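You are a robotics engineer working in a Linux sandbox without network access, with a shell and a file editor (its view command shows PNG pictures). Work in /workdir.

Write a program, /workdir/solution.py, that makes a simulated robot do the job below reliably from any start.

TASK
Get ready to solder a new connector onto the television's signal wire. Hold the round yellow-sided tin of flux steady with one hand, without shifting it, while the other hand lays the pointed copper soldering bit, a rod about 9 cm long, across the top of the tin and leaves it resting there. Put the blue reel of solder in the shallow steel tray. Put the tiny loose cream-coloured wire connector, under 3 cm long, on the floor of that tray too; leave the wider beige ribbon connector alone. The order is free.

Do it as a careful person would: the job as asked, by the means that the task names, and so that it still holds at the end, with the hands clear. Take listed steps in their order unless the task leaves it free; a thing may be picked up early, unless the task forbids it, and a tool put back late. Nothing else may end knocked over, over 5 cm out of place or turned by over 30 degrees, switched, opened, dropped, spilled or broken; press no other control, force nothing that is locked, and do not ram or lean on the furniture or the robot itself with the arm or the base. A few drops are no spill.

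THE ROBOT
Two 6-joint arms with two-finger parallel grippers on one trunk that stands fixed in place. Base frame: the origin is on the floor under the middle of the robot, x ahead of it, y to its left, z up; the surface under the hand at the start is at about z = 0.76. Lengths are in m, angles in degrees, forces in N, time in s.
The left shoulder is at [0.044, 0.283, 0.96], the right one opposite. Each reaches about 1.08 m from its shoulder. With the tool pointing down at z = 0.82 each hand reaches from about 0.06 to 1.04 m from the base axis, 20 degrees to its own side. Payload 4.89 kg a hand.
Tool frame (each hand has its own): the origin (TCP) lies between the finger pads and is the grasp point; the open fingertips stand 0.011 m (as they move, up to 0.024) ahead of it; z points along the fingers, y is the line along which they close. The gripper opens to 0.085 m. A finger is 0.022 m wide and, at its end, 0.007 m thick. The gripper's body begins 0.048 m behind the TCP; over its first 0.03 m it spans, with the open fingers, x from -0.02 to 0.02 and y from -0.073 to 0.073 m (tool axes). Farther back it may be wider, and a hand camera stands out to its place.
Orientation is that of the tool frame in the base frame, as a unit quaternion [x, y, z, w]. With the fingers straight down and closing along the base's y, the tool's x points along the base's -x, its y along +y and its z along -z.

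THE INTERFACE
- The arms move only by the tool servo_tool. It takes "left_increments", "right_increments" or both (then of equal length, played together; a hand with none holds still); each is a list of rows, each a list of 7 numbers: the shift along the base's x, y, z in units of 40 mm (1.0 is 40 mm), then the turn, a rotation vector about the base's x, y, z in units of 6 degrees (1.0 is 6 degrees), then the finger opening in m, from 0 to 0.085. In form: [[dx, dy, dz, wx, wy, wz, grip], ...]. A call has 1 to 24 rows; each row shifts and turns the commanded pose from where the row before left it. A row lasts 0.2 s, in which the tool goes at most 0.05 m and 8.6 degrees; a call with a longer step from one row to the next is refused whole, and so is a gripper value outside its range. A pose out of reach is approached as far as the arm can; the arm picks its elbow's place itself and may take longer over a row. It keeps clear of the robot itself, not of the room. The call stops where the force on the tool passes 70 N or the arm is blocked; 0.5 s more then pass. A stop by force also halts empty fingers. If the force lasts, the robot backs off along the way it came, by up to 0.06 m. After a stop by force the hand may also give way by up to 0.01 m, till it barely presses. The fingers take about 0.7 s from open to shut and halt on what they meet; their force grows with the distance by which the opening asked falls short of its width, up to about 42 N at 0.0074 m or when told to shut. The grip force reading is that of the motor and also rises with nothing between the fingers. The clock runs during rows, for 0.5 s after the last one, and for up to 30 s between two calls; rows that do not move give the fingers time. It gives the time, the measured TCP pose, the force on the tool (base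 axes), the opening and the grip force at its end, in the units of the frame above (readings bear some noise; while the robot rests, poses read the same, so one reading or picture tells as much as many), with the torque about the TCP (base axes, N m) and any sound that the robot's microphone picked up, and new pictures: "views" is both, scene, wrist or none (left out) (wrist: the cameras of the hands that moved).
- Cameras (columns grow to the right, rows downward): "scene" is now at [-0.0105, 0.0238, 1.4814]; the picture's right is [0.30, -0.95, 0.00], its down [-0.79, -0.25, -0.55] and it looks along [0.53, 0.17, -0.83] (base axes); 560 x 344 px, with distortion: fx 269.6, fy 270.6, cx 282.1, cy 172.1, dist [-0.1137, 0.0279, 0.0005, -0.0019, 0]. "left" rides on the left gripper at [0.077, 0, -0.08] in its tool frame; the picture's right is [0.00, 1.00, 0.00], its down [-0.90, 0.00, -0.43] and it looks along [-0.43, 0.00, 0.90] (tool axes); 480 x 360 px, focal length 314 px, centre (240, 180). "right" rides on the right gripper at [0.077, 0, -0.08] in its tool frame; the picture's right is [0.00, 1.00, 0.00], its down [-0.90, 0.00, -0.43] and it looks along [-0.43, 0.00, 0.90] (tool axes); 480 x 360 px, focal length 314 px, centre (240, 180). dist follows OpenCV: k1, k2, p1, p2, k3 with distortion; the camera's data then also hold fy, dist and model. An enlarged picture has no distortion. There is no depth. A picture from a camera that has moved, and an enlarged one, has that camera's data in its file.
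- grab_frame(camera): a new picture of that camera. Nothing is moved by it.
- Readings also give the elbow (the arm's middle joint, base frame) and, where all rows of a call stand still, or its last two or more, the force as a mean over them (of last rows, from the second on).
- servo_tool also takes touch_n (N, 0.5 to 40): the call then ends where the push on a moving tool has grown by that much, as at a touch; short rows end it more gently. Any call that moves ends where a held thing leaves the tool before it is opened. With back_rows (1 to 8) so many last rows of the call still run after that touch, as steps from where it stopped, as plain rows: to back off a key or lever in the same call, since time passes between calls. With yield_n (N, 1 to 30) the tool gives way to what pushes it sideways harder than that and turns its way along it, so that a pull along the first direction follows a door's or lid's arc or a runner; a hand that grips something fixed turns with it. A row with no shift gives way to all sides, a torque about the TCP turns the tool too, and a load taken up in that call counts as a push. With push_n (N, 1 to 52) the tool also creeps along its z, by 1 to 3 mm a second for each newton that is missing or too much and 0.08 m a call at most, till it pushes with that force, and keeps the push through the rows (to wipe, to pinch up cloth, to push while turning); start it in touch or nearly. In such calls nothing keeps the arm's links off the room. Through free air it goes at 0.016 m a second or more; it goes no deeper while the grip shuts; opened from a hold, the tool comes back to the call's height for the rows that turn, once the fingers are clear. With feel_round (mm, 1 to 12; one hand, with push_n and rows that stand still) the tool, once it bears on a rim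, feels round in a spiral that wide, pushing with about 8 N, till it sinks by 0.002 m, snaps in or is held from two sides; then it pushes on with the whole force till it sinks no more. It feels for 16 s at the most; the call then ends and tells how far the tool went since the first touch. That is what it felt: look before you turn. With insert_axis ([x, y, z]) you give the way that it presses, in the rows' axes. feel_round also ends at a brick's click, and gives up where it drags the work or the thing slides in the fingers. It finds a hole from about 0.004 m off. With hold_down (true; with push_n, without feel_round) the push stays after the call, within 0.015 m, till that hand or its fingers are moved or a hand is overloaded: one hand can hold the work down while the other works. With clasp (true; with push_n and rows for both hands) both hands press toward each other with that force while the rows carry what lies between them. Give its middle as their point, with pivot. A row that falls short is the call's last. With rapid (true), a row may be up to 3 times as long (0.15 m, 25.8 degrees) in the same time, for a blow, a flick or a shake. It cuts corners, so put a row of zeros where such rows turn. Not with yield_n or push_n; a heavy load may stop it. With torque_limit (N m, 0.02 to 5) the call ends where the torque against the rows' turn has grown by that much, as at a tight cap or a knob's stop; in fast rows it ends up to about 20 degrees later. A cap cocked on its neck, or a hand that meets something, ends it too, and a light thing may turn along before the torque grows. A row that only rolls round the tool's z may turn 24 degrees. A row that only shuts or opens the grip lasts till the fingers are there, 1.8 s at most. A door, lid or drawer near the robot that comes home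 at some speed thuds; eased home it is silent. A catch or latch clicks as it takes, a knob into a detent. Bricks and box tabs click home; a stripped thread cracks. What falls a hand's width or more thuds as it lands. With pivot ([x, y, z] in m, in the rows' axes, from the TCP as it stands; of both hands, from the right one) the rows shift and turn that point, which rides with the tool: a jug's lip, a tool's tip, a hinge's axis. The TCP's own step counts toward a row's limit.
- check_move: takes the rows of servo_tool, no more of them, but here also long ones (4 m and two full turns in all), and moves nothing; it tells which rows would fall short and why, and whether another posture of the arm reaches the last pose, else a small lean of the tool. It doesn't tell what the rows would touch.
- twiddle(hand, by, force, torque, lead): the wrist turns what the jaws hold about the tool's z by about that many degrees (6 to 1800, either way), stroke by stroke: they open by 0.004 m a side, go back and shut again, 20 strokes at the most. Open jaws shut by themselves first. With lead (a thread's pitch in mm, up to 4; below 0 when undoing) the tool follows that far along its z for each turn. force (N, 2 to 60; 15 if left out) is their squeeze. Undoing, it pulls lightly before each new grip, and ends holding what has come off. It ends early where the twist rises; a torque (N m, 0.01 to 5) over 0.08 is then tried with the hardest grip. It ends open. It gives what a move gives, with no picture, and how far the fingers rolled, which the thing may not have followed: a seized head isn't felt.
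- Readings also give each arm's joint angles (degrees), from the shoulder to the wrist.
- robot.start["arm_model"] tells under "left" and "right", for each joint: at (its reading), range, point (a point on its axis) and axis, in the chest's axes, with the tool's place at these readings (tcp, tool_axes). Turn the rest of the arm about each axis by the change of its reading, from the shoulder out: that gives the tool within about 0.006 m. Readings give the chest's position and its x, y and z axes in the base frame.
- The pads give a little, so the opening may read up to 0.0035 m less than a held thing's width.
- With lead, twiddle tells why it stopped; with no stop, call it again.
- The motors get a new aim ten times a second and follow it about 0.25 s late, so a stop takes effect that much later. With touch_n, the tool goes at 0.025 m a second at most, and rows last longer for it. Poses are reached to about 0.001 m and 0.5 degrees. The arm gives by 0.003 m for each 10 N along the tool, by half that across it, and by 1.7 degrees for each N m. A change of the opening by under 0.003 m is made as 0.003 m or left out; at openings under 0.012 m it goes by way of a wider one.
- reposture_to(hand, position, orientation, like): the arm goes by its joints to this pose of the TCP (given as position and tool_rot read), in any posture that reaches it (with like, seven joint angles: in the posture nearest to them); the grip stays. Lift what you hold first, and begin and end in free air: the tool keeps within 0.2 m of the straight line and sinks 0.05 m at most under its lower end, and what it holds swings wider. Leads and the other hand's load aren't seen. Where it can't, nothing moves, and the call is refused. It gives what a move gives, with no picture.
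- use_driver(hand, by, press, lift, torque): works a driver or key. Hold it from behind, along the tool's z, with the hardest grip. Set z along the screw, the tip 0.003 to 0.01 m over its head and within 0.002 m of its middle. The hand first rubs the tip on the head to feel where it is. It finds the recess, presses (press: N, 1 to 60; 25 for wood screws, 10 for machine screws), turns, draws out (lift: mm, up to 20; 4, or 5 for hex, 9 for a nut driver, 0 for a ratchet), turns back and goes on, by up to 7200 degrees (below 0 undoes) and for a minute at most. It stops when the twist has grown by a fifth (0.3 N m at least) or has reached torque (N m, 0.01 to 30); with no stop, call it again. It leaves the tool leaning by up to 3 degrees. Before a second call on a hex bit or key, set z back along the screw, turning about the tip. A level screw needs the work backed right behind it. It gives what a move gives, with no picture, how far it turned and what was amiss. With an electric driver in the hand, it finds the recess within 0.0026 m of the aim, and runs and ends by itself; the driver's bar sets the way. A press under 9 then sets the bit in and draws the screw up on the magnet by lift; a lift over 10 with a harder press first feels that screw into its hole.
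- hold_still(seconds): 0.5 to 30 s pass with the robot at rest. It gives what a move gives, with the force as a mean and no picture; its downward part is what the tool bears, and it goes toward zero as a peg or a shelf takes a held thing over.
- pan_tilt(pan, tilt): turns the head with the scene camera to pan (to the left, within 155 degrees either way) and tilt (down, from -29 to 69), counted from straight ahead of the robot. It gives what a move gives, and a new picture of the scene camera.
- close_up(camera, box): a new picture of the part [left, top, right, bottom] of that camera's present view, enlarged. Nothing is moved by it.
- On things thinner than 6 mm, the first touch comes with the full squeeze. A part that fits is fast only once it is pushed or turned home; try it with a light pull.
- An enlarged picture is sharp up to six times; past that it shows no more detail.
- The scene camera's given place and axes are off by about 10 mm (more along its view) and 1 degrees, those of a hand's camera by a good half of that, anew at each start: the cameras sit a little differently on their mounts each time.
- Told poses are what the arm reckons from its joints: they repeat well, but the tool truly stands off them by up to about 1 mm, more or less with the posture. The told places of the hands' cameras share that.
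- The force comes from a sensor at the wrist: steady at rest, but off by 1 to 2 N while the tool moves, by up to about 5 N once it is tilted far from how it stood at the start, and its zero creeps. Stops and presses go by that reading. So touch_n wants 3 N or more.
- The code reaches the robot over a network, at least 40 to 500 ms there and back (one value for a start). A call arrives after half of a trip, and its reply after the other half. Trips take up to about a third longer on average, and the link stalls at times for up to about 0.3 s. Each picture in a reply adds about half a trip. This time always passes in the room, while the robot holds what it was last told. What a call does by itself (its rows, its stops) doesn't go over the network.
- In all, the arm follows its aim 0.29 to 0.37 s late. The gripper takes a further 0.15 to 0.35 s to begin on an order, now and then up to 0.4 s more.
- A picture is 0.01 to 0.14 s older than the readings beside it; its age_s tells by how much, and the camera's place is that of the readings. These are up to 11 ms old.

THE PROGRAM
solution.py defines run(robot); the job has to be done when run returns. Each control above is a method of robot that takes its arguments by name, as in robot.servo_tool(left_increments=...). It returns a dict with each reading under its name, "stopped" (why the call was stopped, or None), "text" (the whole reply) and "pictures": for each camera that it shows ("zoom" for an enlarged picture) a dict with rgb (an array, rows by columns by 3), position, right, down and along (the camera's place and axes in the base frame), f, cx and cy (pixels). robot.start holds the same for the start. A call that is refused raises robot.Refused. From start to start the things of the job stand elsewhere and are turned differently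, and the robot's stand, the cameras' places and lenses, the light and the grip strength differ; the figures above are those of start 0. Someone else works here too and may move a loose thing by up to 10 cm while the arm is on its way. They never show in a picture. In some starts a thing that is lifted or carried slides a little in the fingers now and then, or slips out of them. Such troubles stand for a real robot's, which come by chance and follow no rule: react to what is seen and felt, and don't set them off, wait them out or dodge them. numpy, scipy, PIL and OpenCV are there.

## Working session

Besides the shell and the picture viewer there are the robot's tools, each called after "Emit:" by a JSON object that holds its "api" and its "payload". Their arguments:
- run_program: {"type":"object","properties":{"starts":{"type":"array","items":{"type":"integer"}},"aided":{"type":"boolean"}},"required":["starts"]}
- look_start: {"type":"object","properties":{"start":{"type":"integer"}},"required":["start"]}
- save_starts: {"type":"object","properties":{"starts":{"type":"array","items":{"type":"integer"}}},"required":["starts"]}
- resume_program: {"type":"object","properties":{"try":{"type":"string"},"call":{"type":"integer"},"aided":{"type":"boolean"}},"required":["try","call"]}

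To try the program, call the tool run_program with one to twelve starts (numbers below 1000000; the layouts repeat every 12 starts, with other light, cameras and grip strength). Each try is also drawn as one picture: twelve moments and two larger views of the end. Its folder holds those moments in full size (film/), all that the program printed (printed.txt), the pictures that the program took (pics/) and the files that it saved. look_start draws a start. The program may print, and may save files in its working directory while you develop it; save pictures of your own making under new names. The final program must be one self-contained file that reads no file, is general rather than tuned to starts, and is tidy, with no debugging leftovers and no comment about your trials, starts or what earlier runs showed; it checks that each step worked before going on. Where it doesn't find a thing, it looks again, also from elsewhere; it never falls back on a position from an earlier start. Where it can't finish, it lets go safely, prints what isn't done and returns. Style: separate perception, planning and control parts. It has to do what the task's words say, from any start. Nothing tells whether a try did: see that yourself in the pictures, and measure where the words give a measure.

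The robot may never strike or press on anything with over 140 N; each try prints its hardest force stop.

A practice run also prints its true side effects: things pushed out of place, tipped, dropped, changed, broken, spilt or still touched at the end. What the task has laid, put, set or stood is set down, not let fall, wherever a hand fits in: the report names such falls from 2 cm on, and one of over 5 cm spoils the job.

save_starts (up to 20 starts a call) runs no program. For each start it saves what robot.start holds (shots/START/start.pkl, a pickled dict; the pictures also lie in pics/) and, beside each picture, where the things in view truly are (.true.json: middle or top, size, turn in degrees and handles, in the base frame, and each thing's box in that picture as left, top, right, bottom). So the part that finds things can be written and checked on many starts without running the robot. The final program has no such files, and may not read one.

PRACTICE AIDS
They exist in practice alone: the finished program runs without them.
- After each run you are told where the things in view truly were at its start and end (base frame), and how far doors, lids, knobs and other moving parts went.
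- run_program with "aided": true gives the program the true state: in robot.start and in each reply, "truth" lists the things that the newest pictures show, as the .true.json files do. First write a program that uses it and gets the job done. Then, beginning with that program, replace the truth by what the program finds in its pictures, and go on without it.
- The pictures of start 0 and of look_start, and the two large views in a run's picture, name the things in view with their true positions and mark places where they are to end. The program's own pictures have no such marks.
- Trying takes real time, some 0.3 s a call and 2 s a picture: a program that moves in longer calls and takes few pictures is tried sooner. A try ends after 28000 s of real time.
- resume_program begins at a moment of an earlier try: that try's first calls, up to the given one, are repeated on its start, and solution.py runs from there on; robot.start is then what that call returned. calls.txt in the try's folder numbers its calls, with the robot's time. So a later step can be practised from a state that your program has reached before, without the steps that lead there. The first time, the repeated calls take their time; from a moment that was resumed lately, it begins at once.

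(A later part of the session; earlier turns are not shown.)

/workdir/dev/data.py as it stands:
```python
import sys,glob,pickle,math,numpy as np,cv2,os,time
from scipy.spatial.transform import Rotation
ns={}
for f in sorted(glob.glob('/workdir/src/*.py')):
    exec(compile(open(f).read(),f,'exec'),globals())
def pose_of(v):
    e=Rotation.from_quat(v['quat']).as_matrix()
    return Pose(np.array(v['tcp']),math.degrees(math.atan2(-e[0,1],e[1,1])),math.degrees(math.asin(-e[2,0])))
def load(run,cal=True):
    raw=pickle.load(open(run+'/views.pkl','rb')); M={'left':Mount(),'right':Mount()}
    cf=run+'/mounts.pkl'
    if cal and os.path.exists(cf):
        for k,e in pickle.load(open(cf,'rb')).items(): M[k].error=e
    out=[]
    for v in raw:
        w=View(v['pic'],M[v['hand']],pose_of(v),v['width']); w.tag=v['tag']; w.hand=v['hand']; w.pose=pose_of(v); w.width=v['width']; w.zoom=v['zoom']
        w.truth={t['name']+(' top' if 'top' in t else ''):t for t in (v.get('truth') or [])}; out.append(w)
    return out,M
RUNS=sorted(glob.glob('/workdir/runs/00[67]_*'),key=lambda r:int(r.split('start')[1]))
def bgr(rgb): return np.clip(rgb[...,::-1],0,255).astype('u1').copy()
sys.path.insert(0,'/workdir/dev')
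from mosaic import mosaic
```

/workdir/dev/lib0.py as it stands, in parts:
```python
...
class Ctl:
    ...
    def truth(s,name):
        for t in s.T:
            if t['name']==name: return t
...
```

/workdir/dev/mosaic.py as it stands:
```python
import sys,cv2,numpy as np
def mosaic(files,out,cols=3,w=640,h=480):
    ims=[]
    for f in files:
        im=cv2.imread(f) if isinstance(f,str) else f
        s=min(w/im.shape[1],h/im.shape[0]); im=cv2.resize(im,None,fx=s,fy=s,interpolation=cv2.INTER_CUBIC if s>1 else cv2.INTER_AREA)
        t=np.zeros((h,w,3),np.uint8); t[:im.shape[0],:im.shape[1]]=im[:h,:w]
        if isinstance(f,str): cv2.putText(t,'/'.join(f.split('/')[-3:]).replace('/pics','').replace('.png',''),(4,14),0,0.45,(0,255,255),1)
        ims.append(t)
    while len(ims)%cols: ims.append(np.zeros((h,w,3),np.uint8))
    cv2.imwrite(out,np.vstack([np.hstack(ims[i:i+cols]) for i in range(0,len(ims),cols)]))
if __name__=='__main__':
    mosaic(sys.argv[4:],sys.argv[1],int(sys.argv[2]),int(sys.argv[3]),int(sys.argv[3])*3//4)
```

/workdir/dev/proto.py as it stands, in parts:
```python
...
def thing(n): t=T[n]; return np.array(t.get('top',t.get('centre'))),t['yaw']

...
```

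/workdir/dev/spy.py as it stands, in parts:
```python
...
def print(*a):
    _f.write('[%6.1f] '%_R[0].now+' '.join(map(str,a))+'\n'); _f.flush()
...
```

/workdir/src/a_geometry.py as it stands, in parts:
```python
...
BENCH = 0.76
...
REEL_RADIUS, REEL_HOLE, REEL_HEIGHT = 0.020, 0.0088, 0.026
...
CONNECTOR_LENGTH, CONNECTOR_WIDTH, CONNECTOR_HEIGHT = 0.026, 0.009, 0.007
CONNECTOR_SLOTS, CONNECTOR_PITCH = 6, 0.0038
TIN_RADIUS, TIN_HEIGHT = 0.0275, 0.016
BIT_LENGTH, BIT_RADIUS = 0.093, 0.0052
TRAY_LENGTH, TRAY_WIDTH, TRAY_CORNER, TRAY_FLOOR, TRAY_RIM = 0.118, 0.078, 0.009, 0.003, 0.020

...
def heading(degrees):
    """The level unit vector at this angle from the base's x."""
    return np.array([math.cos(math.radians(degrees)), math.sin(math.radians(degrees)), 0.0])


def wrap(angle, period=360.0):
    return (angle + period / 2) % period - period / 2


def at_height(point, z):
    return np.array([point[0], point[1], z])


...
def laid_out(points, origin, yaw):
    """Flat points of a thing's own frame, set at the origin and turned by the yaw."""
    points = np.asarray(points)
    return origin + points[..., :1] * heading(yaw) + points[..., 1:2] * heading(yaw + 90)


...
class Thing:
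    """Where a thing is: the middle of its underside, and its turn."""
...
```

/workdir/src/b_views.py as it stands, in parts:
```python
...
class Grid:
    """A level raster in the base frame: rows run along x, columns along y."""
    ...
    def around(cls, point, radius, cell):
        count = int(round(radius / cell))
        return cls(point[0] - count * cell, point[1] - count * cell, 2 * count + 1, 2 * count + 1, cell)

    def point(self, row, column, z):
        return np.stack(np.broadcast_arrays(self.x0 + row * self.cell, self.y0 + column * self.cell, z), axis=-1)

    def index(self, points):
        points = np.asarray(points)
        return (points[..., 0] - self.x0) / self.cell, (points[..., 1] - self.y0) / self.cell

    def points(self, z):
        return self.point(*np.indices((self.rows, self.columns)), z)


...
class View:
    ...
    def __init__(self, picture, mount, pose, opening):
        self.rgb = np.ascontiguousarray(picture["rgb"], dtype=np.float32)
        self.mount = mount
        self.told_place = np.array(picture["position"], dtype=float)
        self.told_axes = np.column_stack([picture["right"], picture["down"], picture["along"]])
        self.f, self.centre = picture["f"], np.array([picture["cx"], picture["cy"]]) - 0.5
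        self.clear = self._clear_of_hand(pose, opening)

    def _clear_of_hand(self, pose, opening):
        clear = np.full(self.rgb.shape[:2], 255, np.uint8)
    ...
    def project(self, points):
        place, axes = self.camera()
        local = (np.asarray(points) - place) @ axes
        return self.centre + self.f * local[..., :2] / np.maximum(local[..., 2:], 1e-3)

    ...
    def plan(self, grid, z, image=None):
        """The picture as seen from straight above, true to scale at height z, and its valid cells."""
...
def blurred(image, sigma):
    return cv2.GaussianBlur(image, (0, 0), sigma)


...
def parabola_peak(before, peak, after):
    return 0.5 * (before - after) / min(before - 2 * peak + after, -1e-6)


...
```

```bash
cd /workdir && cat > src/c_relief.py <<'E'


# ======================================================================================
# Perception: the relief of the bench
# ======================================================================================

RELIEF_GRID = Grid(0.30, -0.42, 500, 573, 0.0015)
RELIEF_LEVELS = np.array([0, 2, 4, 6, 8, 10, 12, 14, 16, 18, 20, 22, 24, 26, 28, 30, 32.5, 35, 38, 41, 44, 48, 52, 56,
                          60, 64, 68, 72, 76, 80, 85, 90, 95, 100, 106, 112, 118, 124, 130, 137, 144, 151, 158, 165]) / 1000
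PARAM=dict(coarse=4.0,k=3.0,col=0.15,s1=1.5,s2=6.0,w=0.7,tilt=0.8,floor=0.012)


def stereo_features(view):
    """The texture of a picture, brought to an even contrast, and its two hues."""
    logs = np.log(blurred(view.rgb, 0.7) + 12.0)
    light = logs.mean(axis=-1)
    texture = light - blurred(light, PARAM['coarse'])
    texture /= np.sqrt(blurred(texture ** 2, 3.0) + PARAM['floor'] ** 2)
    hues = np.dstack([logs[..., 0] - logs[..., 1], logs[..., 1] - logs[..., 2]])
    return np.dstack([texture, (hues - np.median(hues, axis=(0, 1))) / PARAM['col']])


def measure_relief(views):
    """The height over the bench at each cell: the level at which the views agree best."""
    features = [stereo_features(view) for view in views]
    agreement = []
    for level in RELIEF_LEVELS:
        count, sums, squares = 0, 0, 0
        for view, image in zip(views, features):
            values, valid = view.plan(RELIEF_GRID, BENCH + level, image)
            values[~valid] = 0
            count, sums, squares = count + valid.astype(np.float32), sums + values, squares + values ** 2
        pairs = count * (count - 1)
        likeness = (sums[..., 0] ** 2 - squares[..., 0]) / (pairs + PARAM['k'])
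        hue_spread = (count[..., None] * squares[..., 1:] - sums[..., 1:] ** 2).sum(axis=-1) / (pairs + PARAM['k'])
        score = likeness - 0.3 * hue_spread / (1 + hue_spread)
        agreement.append(blurred(score, PARAM['s1']) + PARAM['w'] * blurred(score, PARAM['s2']) - PARAM['tilt'] * level)
    return np.array(agreement)
E
cat > dev/rel.py <<'E'
exec(open('/workdir/dev/data.py').read())
ims=[]
for run in sys.argv[1:]:
    V,M=load(run); S=V[:12]
    t=time.time(); C=measure_relief(S); print(time.time()-t)
    H=RELIEF_LEVELS[C.argmax(0)]
    P=[v.plan(RELIEF_GRID,BENCH) for v in S]
    avg=sum(a*b[...,None] for a,b in P)/np.maximum(sum(b*1. for a,b in P),1)[...,None]
    ims+=[bgr(avg),cv2.applyColorMap(np.clip(np.sqrt(H/0.12)*255,0,255).astype('u1'),cv2.COLORMAP_TURBO),cv2.applyColorMap(np.clip(C.max(0)*255,0,255).astype('u1'),cv2.COLORMAP_TURBO)]
mosaic(ims,'/workdir/view/m.png',3,573,500)
E
head -3 runs/012_*/log.txt; python3 dev/rel.py runs/012_start13 runs/012_start16
```

```text
==> runs/012_start13/log.txt <==
[  40.6] 1285
[  40.6] END real 36 s, calls 27, pictures 12

==> runs/012_start14/log.txt <==
[  30.3] 449
[  30.3] END real 31 s, calls 27, pictures 12

==> runs/012_start15/log.txt <==
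[  32.1] 662
[  32.1] END real 29 s, calls 27, pictures 12

==> runs/012_start16/log.txt <==
[  34.4] 622
[  34.4] END real 34 s, calls 27, pictures 12

==> runs/012_start17/log.txt <==
[  30.5] 515
[  30.5] END real 33 s, calls 27, pictures 12

==> runs/012_start18/log.txt <==
[  31.2] 454
[  31.2] END real 29 s, calls 27, pictures 12
4.971802234649658
5.0127198696136475
```

View /workdir/view/m.png

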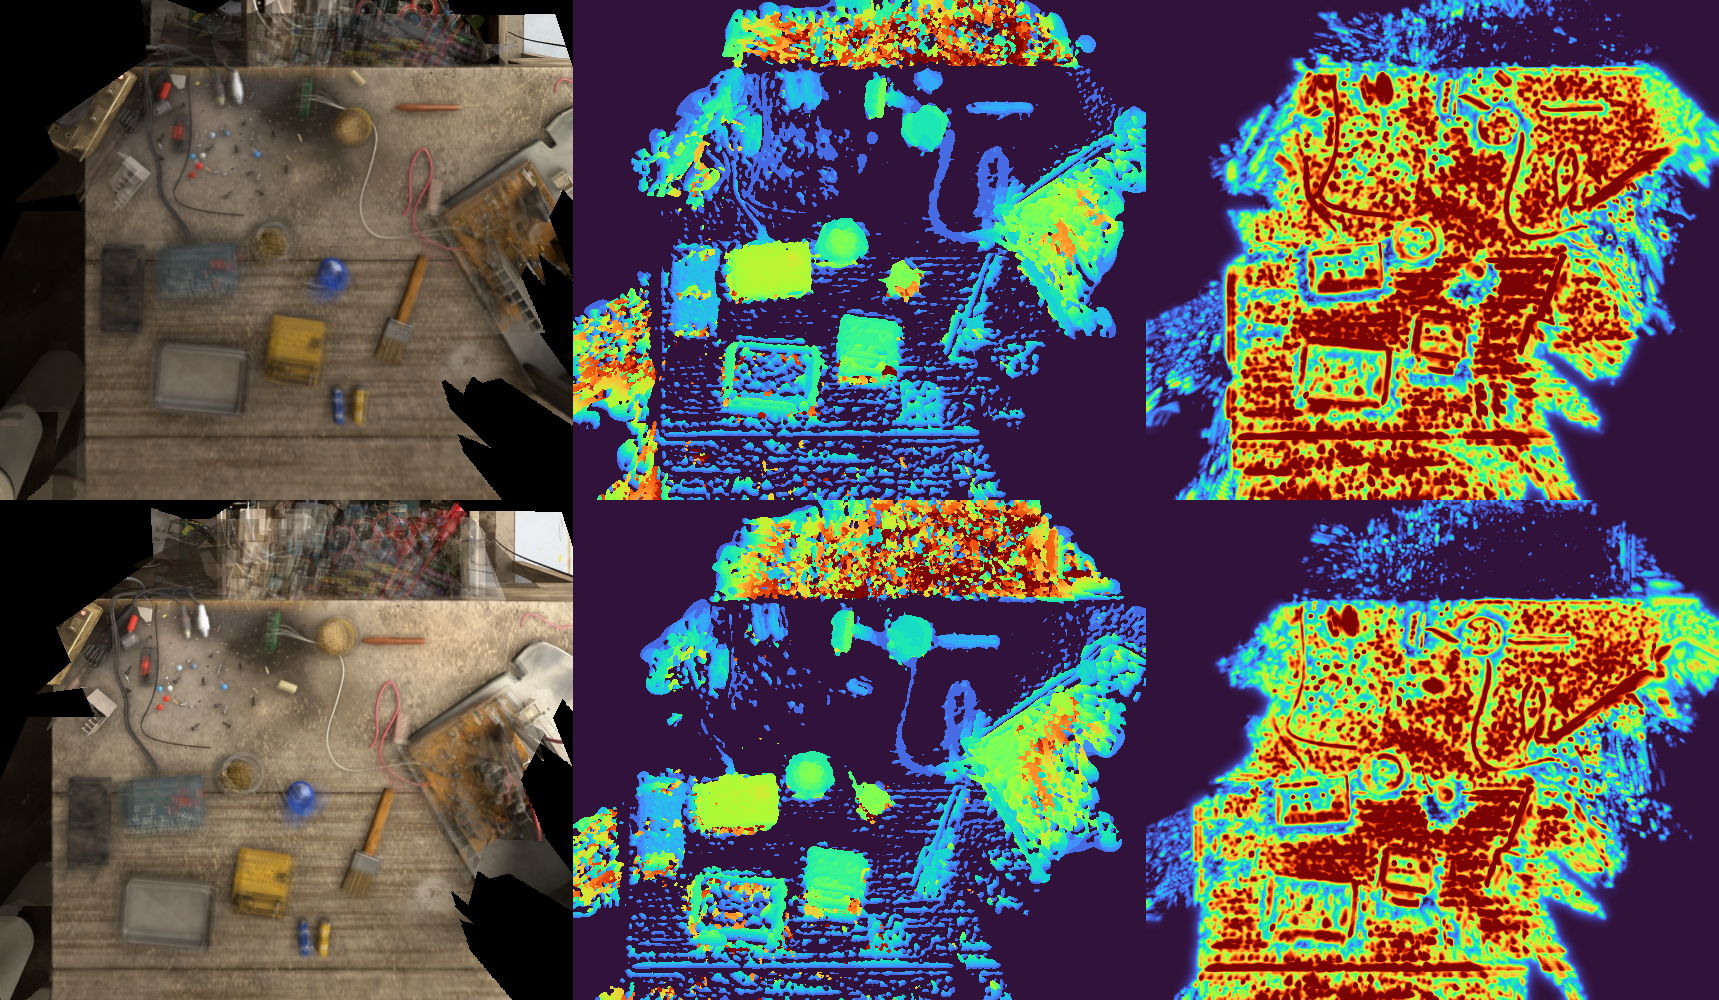

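```bash
cd /workdir && cat > src/c_relief.py <<'E'


# ======================================================================================
# Perception: the relief of the bench
# ======================================================================================

RELIEF_GRID = Grid(0.30, -0.42, 480, 573, 0.0015)
RELIEF_LEVELS = np.concatenate([np.arange(0, 32, 2), np.arange(32, 80, 4), np.arange(80, 170, 6)]) / 1000


def stereo_features(view):
    """The texture of a picture, brought to an even contrast, and its two hues."""
    logs = np.log(blurred(view.rgb, 0.7) + 12.0)
    light = logs.mean(axis=-1)
    texture = light - blurred(light, 4.0)
    texture /= np.sqrt(blurred(texture ** 2, 3.0) + 0.012 ** 2)
    hues = logs[..., :2] - logs[..., 1:]
    return np.dstack([texture, (hues - np.median(hues, axis=(0, 1))) / 0.15])


def agreement_at(level, views, features):
    """How alike the views are at each cell, if all that they show lay at this level."""
    count = np.zeros((RELIEF_GRID.rows, RELIEF_GRID.columns), np.float32)
    sums, squares = np.zeros((2, *count.shape, 3), np.float32)
    for view, image in zip(views, features):
        values, valid = view.plan(RELIEF_GRID, BENCH + level, image)
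        cv2.accumulate(values, sums, valid.view(np.uint8))
        cv2.accumulateSquare(values, squares, valid.view(np.uint8))
        count += valid
    pairs = count * (count - 1) + 3.0
    shared = (sums[..., 0] ** 2 - squares[..., 0]) / pairs
    energy = squares[..., 0] / np.maximum(count, 1) + 0.05
    spread = count[..., None] * squares - sums ** 2
    hue_gap = (spread[..., 1] + spread[..., 2]) / pairs
    return sum(weight * (blurred(shared, window) / blurred(energy, window)
                         - 0.3 * blurred(hue_gap / (1 + hue_gap), window))
               for weight, window in ((0.6, 1.6), (0.4, 5.0)))


def measure_relief(views):
    """The height over the bench at each cell: the level at which the views agree best."""
    features = [stereo_features(view) for view in views]
    agreement = np.array([agreement_at(level, views, features) - 0.8 * level for level in RELIEF_LEVELS])
    heights = RELIEF_LEVELS[agreement.argmax(axis=0)].astype(np.float32)
    sure = blurred(agreement.max(axis=0), 4.0) > 0.13
    return ndimage.median_filter(heights * sure, 5), agreement
E
cat > dev/rel.py <<'E'
exec(open('/workdir/dev/data.py').read())
ims=[]
for run in sys.argv[1:]:
    V,M=load(run); S=V[:12]
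    t=time.time(); H,C=measure_relief(S); print(time.time()-t)
    ims+=[cv2.applyColorMap(np.clip(np.sqrt(H/0.12)*255,0,255).astype('u1'),cv2.COLORMAP_TURBO)]
    if len(sys.argv)<5: ims+=[cv2.applyColorMap(np.clip(C.max(0)*255,0,255).astype('u1'),cv2.COLORMAP_TURBO)]
mosaic(ims,'/workdir/view/m.png',3,573,480)
E
python3 dev/rel.py runs/012_*
```

```text
4.013719320297241
3.3271379470825195
3.71887469291687
3.930870771408081
3.862196683883667
3.579895496368408
```

View /workdir/view/m.png

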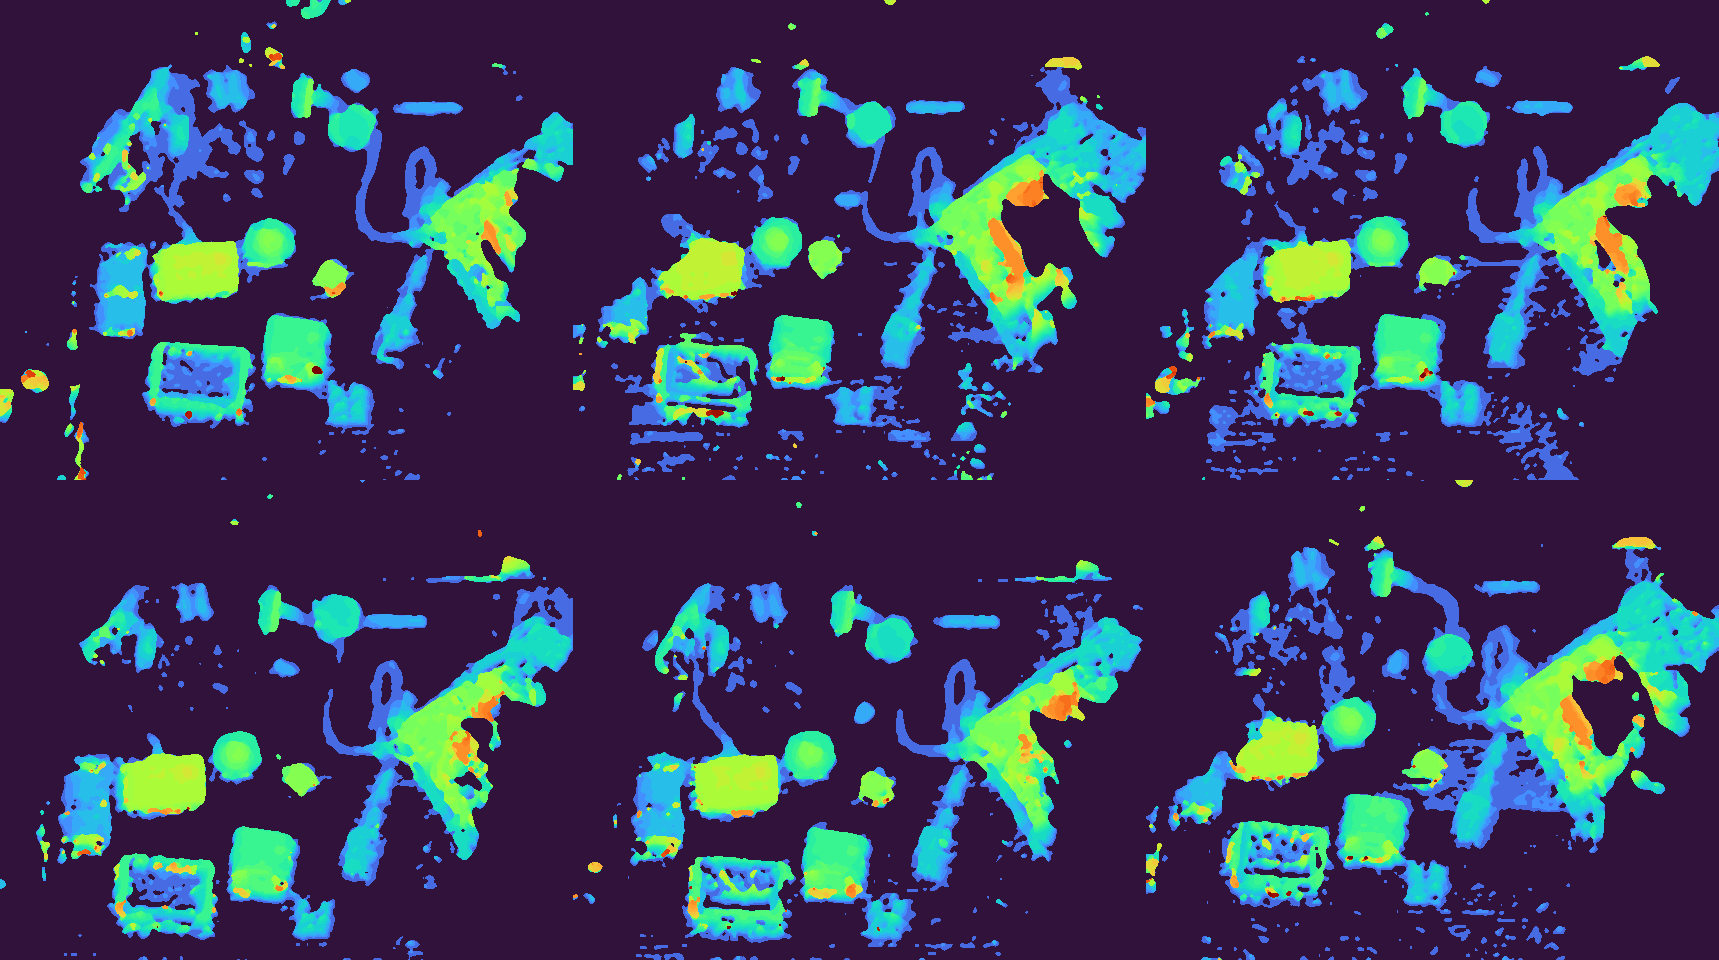

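```bash
cd /workdir && python3 - <<'E'
p='/workdir/src/c_relief.py'; s=open(p).read()
s=s[:s.index('    heights = RELIEF_LEVELS[')]+'''    sure = blurred(agreement.max(axis=0), 4.0) > 0.13
    heights = ndimage.median_filter(RELIEF_LEVELS[agreement.argmax(axis=0)] * sure, 5)
    heights = np.minimum(heights, np.maximum(ndimage.grey_opening(heights, 9), 0.03))
    return np.where(sure, heights, ndimage.maximum_filter(heights * sure, 31))
'''
open(p,'w').write(s)
E
cat > src/d_finding.py <<'E'


# ======================================================================================
# Perception: finding things by their outlines
# ======================================================================================

def box_distance(u, v, length, width, corner):
    """The signed distance from a box with round corners; below zero inside it."""
    a, b = np.abs(u) - length / 2 + corner, np.abs(v) - width / 2 + corner
    return np.hypot(np.maximum(a, 0), np.maximum(b, 0)) + np.minimum(np.maximum(a, b), 0) - corner


def reel_outline(u, v):
    return np.maximum(np.hypot(u, v) - REEL_RADIUS, REEL_HOLE - np.hypot(u, v))


def tin_outline(u, v):
    return np.hypot(u, v) - TIN_RADIUS


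def tray_outline(u, v):
    return box_distance(u, v, TRAY_LENGTH, TRAY_WIDTH, TRAY_CORNER)


def bit_outline(u, v):
    radius = np.interp(u, *BIT_PROFILE)
    return np.maximum(np.abs(v) - radius, np.abs(u) - BIT_LENGTH / 2)


def plain_connector_outline(u, v):
    return box_distance(u, v, CONNECTOR_LENGTH, CONNECTOR_WIDTH - 0.0005, 0.0008)


def connector_outline(u, v):
    places = (np.arange(CONNECTOR_SLOTS) - (CONNECTOR_SLOTS - 1) / 2) * CONNECTOR_PITCH
    slots = np.min([box_distance(u - place, v, 0.002, 0.005, 0.0) for place in places], axis=0)
    return np.maximum(plain_connector_outline(u, v), -slots)


@dataclass(frozen=True)
class Shape:
    """How a thing looks from above. It is found by its outline, and by a tint (a mix of the logs
    of red, green and blue) that is higher in one band along that outline than in another."""
    outline: callable
    height: float
    reach: float
    period: float
    cell: float
    tint: tuple
    tinted: tuple
    untinted: tuple


REEL = Shape(reel_outline, REEL_HEIGHT, REEL_RADIUS, 0, 0.001, (-1.0, 0.0, 1.0), (-1, -0.001), (0.004, 0.014))
TIN = Shape(tin_outline, TIN_HEIGHT + 0.001, TIN_RADIUS, 0, 0.001, (0.0, 4.0, -4.0), (0.0, 0.004), (0.014, 0.02))
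TRAY = Shape(tray_outline, TRAY_RIM, TRAY_LENGTH * 0.6, 180, 0.0012, (0.0, 0.0, 0.0), (-0.006, 0), (0.01, 0.016))
BIT = Shape(bit_outline, BIT_RADIUS, BIT_LENGTH / 2, 360, 0.001, (3.5, -3.5, 0.0), (-1, -0.001), (0.003, 0.008))
CONNECTOR = Shape(connector_outline, CONNECTOR_HEIGHT, CONNECTOR_LENGTH * 0.53, 180, 0.0006,
                  (0.6, 1.2, 0.0), (-1, -0.0003), (0.002, 0.006))


def edge_field(logs):
    """Edges as unit-bounded vectors of their doubled angle, so that their sense does not count."""
    channels = blurred(np.dstack([logs.mean(axis=-1), 1.5 * (logs[..., :2] - logs[..., 1:])]), 0.8)
    along_x, along_y = np.gradient(channels, axis=(0, 1))
    xx, yy, xy = (blurred(product.sum(axis=-1), 0.6)
                  for product in (along_x ** 2, along_y ** 2, along_x * along_y))
    scale = xx + yy + 0.5 * blurred(xx + yy, 3.0) + EDGE_FLOOR ** 2
    return np.dstack([xx - yy, 2 * xy]) / scale[..., None]


EDGE_FLOOR = 0.03


def evidence(shape, views, grid, z):
    """Edges and tint at height z, averaged over the views, and where any of them sees."""
    sums = np.zeros((grid.rows, grid.columns, 3), np.float32)
    count = np.zeros((grid.rows, grid.columns), np.float32)
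    for view in views:
        rgb, valid = view.plan(grid, z)
        if not valid.any():
            continue
        logs = np.log(rgb + 10.0)
        tint = logs @ np.float32(shape.tint)
        sums += np.dstack([edge_field(logs), tint - view.usual_logs @ shape.tint]) * valid[..., None]
        count += valid
    return sums / np.maximum(count, 1)[..., None], (count > 0).astype(np.float32)


def stencils(shape, yaw, cell):
    """The outline's edges, its weight and the two bands, as filters for this turn of the thing."""
    x, y, _ = np.moveaxis(Grid.around((0, 0), shape.reach + shape.untinted[1], cell).points(0.0), -1, 0)
    (cos, sin, _) = heading(yaw)
    distance = shape.outline(x * cos + y * sin, y * cos - x * sin)
    slope_x, slope_y = np.gradient(distance)
    angle = 2 * np.arctan2(slope_y, slope_x)
    line = np.exp(-0.5 * (distance / (0.7 * cell)) ** 2)
    line /= line.sum()
    bands = [(low < distance) & (distance < high) for low, high in (shape.tinted, shape.untinted)]
    return [np.float32(stencil) for stencil in
            (line * np.cos(angle), line * np.sin(angle), line, *(band / band.sum() for band in bands))]


def correlate(image, stencil):
    return cv2.filter2D(image, -1, stencil, borderType=cv2.BORDER_CONSTANT)


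def best_fit(shape, views, grid, floor, yaws):
    """The place and turn on this grid at which the shape fits best, for a thing standing on the floor."""
    fields, seen = evidence(shape, views, grid, floor + shape.height)
    edge_a, edge_b, tint = cv2.split(fields)
    best = Thing(grid.point(0, 0, floor), 0.0, -1.0)
    for yaw in yaws:
        line_a, line_b, line, tinted, untinted = stencils(shape, yaw, grid.cell)
        edges = (correlate(edge_a, line_a) + correlate(edge_b, line_b)) / np.maximum(correlate(seen, line), 0.7)
        contrast = (correlate(tint, tinted) / np.maximum(correlate(seen, tinted), 0.3)
                    - correlate(tint, untinted) / np.maximum(correlate(seen, untinted), 0.3))
        score = edges * (np.clip(contrast, 0, 1) if any(shape.tint) else 1)
        row, column = np.unravel_index(score.argmax(), score.shape)
        if score[row, column] > best.score:
            best = Thing(grid.point(row, column, floor), yaw, float(score[row, column]))
            INFO[:] = edges[row, column], contrast[row, column]
    return best

INFO=[]

def find(shape, views, grid, floor=BENCH):
    """Search the grid for the shape, then fit it more finely where it was found."""
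    step = math.degrees(2.0 * shape.cell / shape.reach)
    rough = best_fit(shape, views, grid, floor, np.arange(0, shape.period or 1, step))
    yaws = rough.yaw + step * np.linspace(-0.75, 0.75, 7) if shape.period else [0.0]
    return best_fit(shape, views, Grid.around(rough.foot, shape.reach + shape.untinted[1] + 0.003, shape.cell), floor, yaws)
E
python3 - <<'E'
p='/workdir/src/b_views.py'; s=open(p).read()
s=s.replace('''        self.clear = self._clear_of_hand(pose, opening)
''','''        self.clear = self._clear_of_hand(pose, opening)
        self.usual_logs = np.median(np.log(self.rgb[self.clear > 0][::7] + 10.0), axis=0)
''')
open(p,'w').write(s)
p='/workdir/src/a_geometry.py'; s=open(p).read()
s=s.replace('''TRAY_LENGTH, TRAY_WIDTH, TRAY_CORNER, TRAY_FLOOR, TRAY_RIM = 0.118, 0.078, 0.009, 0.003, 0.020''','''BIT_PROFILE = ((-0.0465, -0.008, -0.005, 0.028, 0.040, 0.0465), (0.0042, 0.0042, 0.0052, 0.0052, 0.0036, 0.0004))
TRAY_LENGTH, TRAY_WIDTH, TRAY_CORNER, TRAY_FLOOR, TRAY_RIM = 0.122, 0.082, 0.010, 0.003, 0.020''')
open(p,'w').write(s)
E
cat > dev/avg.py <<'E'
exec(open('/workdir/dev/data.py').read())
# average pictures of the things in their own frames
def local(v,c,yaw,z,L,W,cell):
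    u,w=np.meshgrid(np.arange(-L,L,cell),np.arange(W,-W,-cell)); P=laid_out(np.dstack([u,w]),at_height(c,z),yaw)
    px=v.project(P).astype('f4'); return cv2.remap(v.rgb,px,None,cv2.INTER_LINEAR),cv2.remap(v.clear,px,None,cv2.INTER_NEAREST)>0,u,w
out=[]
for name,tags,z,L,W,shape in (('copper soldering bit',['bit_pre'],.7652,.055,.02,BIT),('cream wire connector',['conn_pre'],.767,.02,.01,CONNECTOR),('parts tray top',['survey0','conn_done'],.78,.08,.055,TRAY)):
  for run in RUNS[2:6]:
    V,M=load(run)
    v=[v for v in V if v.tag==tags[0]][0]; t=v.truth[name]; c=np.array(t.get('centre',t.get('top')))
    im,ok,u,w=local(v,c,t['yaw'],z,L,W,L/230); im=bgr(im*1.2); d=shape.outline(u,w)
    m=(np.abs(d)<L/400)&((np.indices(d.shape).sum(0)//3)%3==0); im[m]=(0,255,0); out.append(im)
mosaic(out,'view/m.png',4,460,320)
E
python3 dev/avg.py
```

```text
(no output)
```

View /workdir/view/m.png

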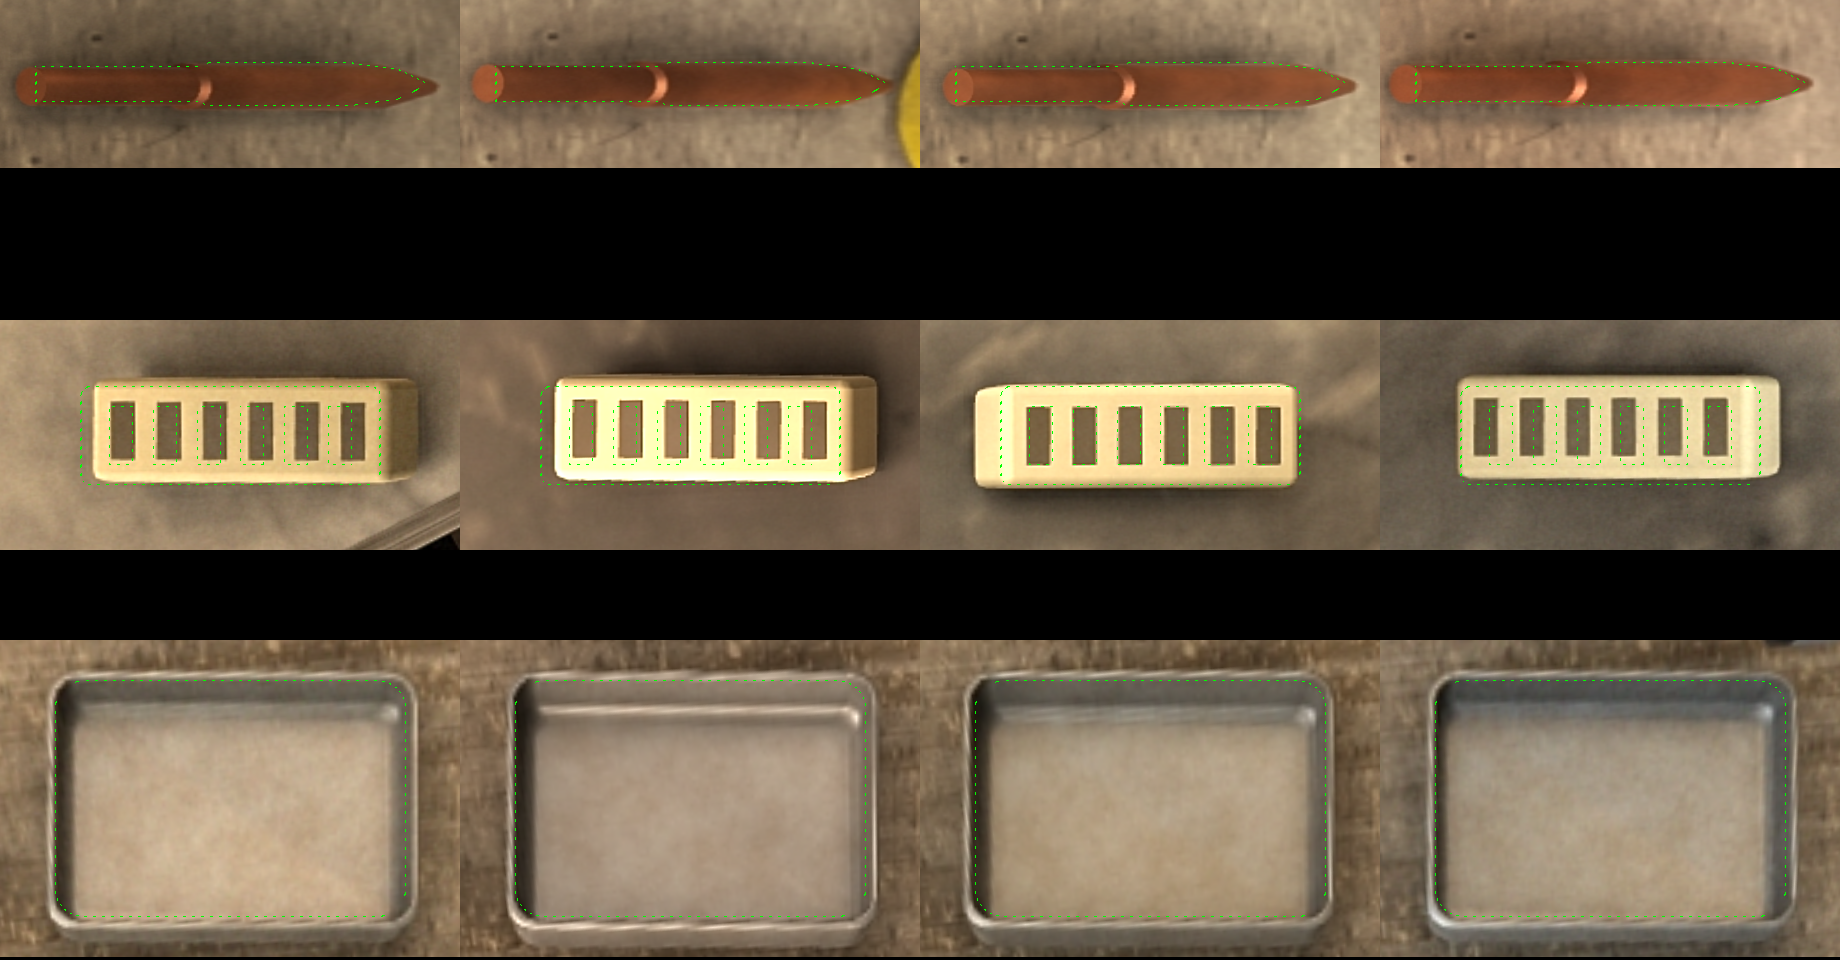

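```bash
cd /workdir && python3 - <<'E'
p='/workdir/src/a_geometry.py'; s=open(p).read()
s=s.replace("6, 0.0038","6, 0.004").replace("0.093, 0.0052","0.096, 0.0052")
s=s.replace("((-0.0465, -0.008, -0.005, 0.028, 0.040, 0.0465), (0.0042, 0.0042, 0.0052, 0.0052, 0.0036, 0.0004))","((-0.048, -0.008, -0.006, 0.030, 0.040, 0.048), (0.0044, 0.0044, 0.0055, 0.0055, 0.0038, 0.0008))")
s=s.replace("0.122, 0.082, 0.010","0.126, 0.086, 0.011")
open(p,'w').write(s)
E
cat > dev/findtest.py <<'E'
exec(open('/workdir/dev/data.py').read())
NAMES={'reel':('solder reel',REEL),'tin':('flux tin',TIN),'tray':('parts tray top',TRAY),'bit':('copper soldering bit',BIT),'conn':('cream wire connector',CONNECTOR)}
def truth_of(V,name):
    for v in V:
        if name in v.truth:
            t=v.truth[name]; c=np.array(t.get('centre',t.get('top')))
            if 'reel' in name: c=c-heading(t['yaw'])*.0145
            return c,t['yaw']
def area(cell): return Grid(0.34,-0.36,int(0.68/cell),int(0.70/cell),cell)
def err(f,tr,sh): return '%5.1f %5.1f %5.1f'%(*((f.foot-tr[0])[:2]*1000),wrap(f.yaw-tr[1],sh.period) if sh.period else 0)
if __name__=='__main__':
  for key in sys.argv[1].split(','):
    name,sh=NAMES[key]
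    for run in sys.argv[2:]:
        V,M=load(run); S=[v for v in V if 'survey' in v.tag] or V[:12]; tr=truth_of(S,name)
        t=time.time(); f=find(sh,S,area(sh.cell)); dt=time.time()-t; i1=list(INFO)
        for v in S:   # hide the thing
            for z in (0.76,0.76+sh.height):
                a=np.linspace(0,6.28,20); px=v.project(laid_out(np.c_[np.cos(a),np.sin(a)]*(sh.reach+0.005),at_height(tr[0],z),0))
                if np.abs(px).max()<3000: cv2.fillConvexPoly(v.clear,cv2.convexHull(px.astype('i4')),0)
        g=find(sh,S,area(sh.cell))
        print(key,run[-7:],err(f,tr,sh),'score %.2f (e %.2f c %.2f) %.1fs'%(f.score,*i1,dt),'| next %.2f (e %.2f c %.2f)'%(g.score,*INFO),g.foot[:2].round(3))
E
python3 dev/findtest.py reel,tin,tray,bit,conn runs/012_*
```

```text
Still running in the background as job /tmp/bash_jobs.1000/1ab0eb02d911 (pid 2210).
```

```bash
cat /tmp/bash_jobs.1000/1ab0eb02d911/stdout /tmp/bash_jobs.1000/1ab0eb02d911/stderr; top -bn1 | head -12
```

```text
top - 13:52:20 up 45 min,  0 users,  load average: 1.00, 0.98, 0.68
Tasks: 83 total, 2 running, 81 sleep, 0 d-sleep, 0 stopped, 0 zombie
%Cpu(s): 51.2 us,  0.0 sy,  0.0 ni, 48.8 id,  0.0 wa,  0.0 hi,  0.0 si,  0.0 st 
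MiB Mem :   3984.7 total,   3341.3 free,    457.5 used,    407.3 buff/cache     
MiB Swap:      0.0 total,      0.0 free,      0.0 used.   3527.3 avail Mem 

  PID USER      PR  NI    VIRT    RES    SHR S  %CPU  %MEM     TIME+ COMMAND
 2214 agent     20   0  689628 221144  55416 R  98.5   5.4   9:35.55 python3.13
    1 root      10 -10   65696  13076   9888 S   4.9   0.3   0:11.69 process_a+
    2 root      20   0       0      0      0 S   0.0   0.0   0:00.00 kthreadd
    3 root      20   0       0      0      0 S   0.0   0.0   0:00.00 pool_work+
    4 root       0 -20       0      0      0 I   0.0   0.0   0:00.00 kworker/R+
```

```bash
cd /workdir && kill -- -$(cat /tmp/bash_jobs.1000/1ab0eb02d911/pid); python3 - <<'E'
p='/workdir/src/d_finding.py'; s=open(p).read()
s=s[:s.index('def stencils')]+'''def stencils(shape, yaw, cell):
    """The outline's edges, its weight and the two bands, as filters for this turn of the thing."""
    x, y, _ = np.moveaxis(Grid.around((0, 0), shape.margin, cell).points(0.0), -1, 0)
    cos, sin, _ = heading(yaw)
    distance = shape.outline(x * cos + y * sin, y * cos - x * sin)
    slope_x, slope_y = np.gradient(distance)
    angle = 2 * np.arctan2(slope_y, slope_x)
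    line = np.exp(-0.5 * (distance / (0.7 * cell)) ** 2)
    line /= line.sum()
    bands = [(low < distance) & (distance < high) for low, high in (shape.tinted, shape.untinted)]
    return [np.float32(stencil) for stencil in
            (line * np.cos(angle), line * np.sin(angle), line, *(band / band.sum() for band in bands))]


def correlate(image, stencil):
    return cv2.filter2D(image, -1, stencil, borderType=cv2.BORDER_CONSTANT)


def candidates(shape, views, grid, floor, count):
    """The likeliest places and turns of the shape on this grid, from a search at half its fineness."""
    fields = evidence(shape, views, grid, floor + shape.height)[:grid.rows // 2 * 2, :grid.columns // 2 * 2]
    edge_a, edge_b, tint, _ = cv2.split(cv2.resize(fields, None, fx=0.5, fy=0.5, interpolation=cv2.INTER_AREA))
    yaws = np.arange(0, shape.period or 1, shape.yaw_step)
    scores = []
    for yaw in yaws:
        line_a, line_b, _, tinted, untinted = stencils(shape, yaw, 2 * grid.cell)
        edges = correlate(edge_a, line_a) + correlate(edge_b, line_b)
        scores.append(edges * shape.tint_factor(correlate(tint, tinted - untinted)))
    best, turn = np.max(scores, axis=0), np.argmax(scores, axis=0)
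    peaks = np.argwhere(best == ndimage.maximum_filter(best, 5))
    peaks = peaks[np.argsort(-best[tuple(peaks.T)])[:count]]
    return [Thing(grid.point(2 * row + 0.5, 2 * column + 0.5, floor), yaws[turn[row, column]]) for row, column in peaks]


def refine(shape, views, thing, slack=0.004):
    """The best fit of the shape within the slack of where the thing is thought to be."""
    grid = Grid.around(thing.foot, shape.margin + slack, shape.cell)
    edge_a, edge_b, tint, seen = cv2.split(evidence(shape, views, grid, thing.foot[2] + shape.height))
    yaws = thing.yaw + shape.yaw_step * np.linspace(-1, 1, 9) if shape.period else [thing.yaw]
    best = replace(thing, score=0.0)
    for yaw in [*yaws, *(np.add(yaws, 180.0) if shape.period == 360 else [])]:
        line_a, line_b, line, tinted, untinted = stencils(shape, yaw, grid.cell)
        def under(image, stencil):
            return cv2.matchTemplate(image, stencil, cv2.TM_CCORR)
        edges = (under(edge_a, line_a) + under(edge_b, line_b)) / np.maximum(under(seen, line), 0.6)
        contrast = (under(tint, tinted) / np.maximum(under(seen, tinted), 0.2)
                    - under(tint, untinted) / np.maximum(under(seen, untinted), 0.2))
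        score = edges * shape.tint_factor(contrast)
        row, column = np.unravel_index(score.argmax(), score.shape)
        if score[row, column] > best.score:
            around = np.pad(edges, 1, mode="reflect")[row:row + 3, column:column + 3]
            shift = np.clip([parabola_peak(*around[:, 1]), parabola_peak(*around[1])], -0.5, 0.5) + len(line) // 2
            best = Thing(grid.point(row + shift[0], column + shift[1], thing.foot[2]), wrap(yaw), float(score[row, column]))
            INFO[best.score] = edges[row, column], contrast[row, column]
    return best

INFO={0.0:(0,0)}

def find(shape, views, grid, floor=BENCH):
    """The best fit of the shape on this grid, for a thing that stands on a floor at this height."""
    return max((refine(shape, views, rough) for rough in candidates(shape, views, grid, floor, 5)),
               key=lambda thing: thing.score)
'''
s=s.replace('''    untinted: tuple

''','''    untinted: tuple

    @property
    def margin(self):
        return self.reach + self.untinted[1]

    @property
    def yaw_step(self):
        return math.degrees(3.0 * self.cell / self.reach)

    def tint_factor(self, contrast):
        return np.clip(contrast, 0, 1) if any(self.tint) else 1.0

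''',1)
s=s.replace("return sums / np.maximum(count, 1)[..., None], (count > 0).astype(np.float32)","return np.dstack([sums / np.maximum(count, 1)[..., None], count > 0]).astype(np.float32)")
open(p,'w').write(s)
p='/workdir/dev/findtest.py'; s=open(p).read()
s=s.replace("i1=list(INFO)","i1=INFO[f.score]").replace("(g.score,*INFO)","(g.score,*INFO[g.score])").replace("g.foot[:2].round(3))","g.foot[:2].round(3),flush=True)")
open(p,'w').write(s)
E
timeout 250 python3 dev/findtest.py reel,tin,tray,bit,conn runs/012_start13
```

```text
reel start13  -0.2  -0.6   0.0 score 0.68 (e 0.68 c 1.17) 1.3s | next 0.03 (e 0.10 c 0.30) [0.89  0.079]
tin start13   0.2  -0.3   0.0 score 0.35 (e 0.60 c 0.59) 1.2s | next 0.21 (e 0.21 c 1.01) [0.801 0.01 ]
tray start13   0.4  -1.4   0.3 score 0.64 (e 0.64 c 0.00) 2.5s | next 0.33 (e 0.33 c 0.00) [ 0.812 -0.006]
bit start13  -0.1   0.4   0.4 score 0.66 (e 0.66 c 1.12) 4.8s | next 0.26 (e 0.50 c 0.51) [0.733 0.196]
conn start13   0.0  -0.4   0.9 score 0.48 (e 0.48 c 1.03) 5.2s | next 0.20 (e 0.20 c 1.45) [ 0.419 -0.064]
```

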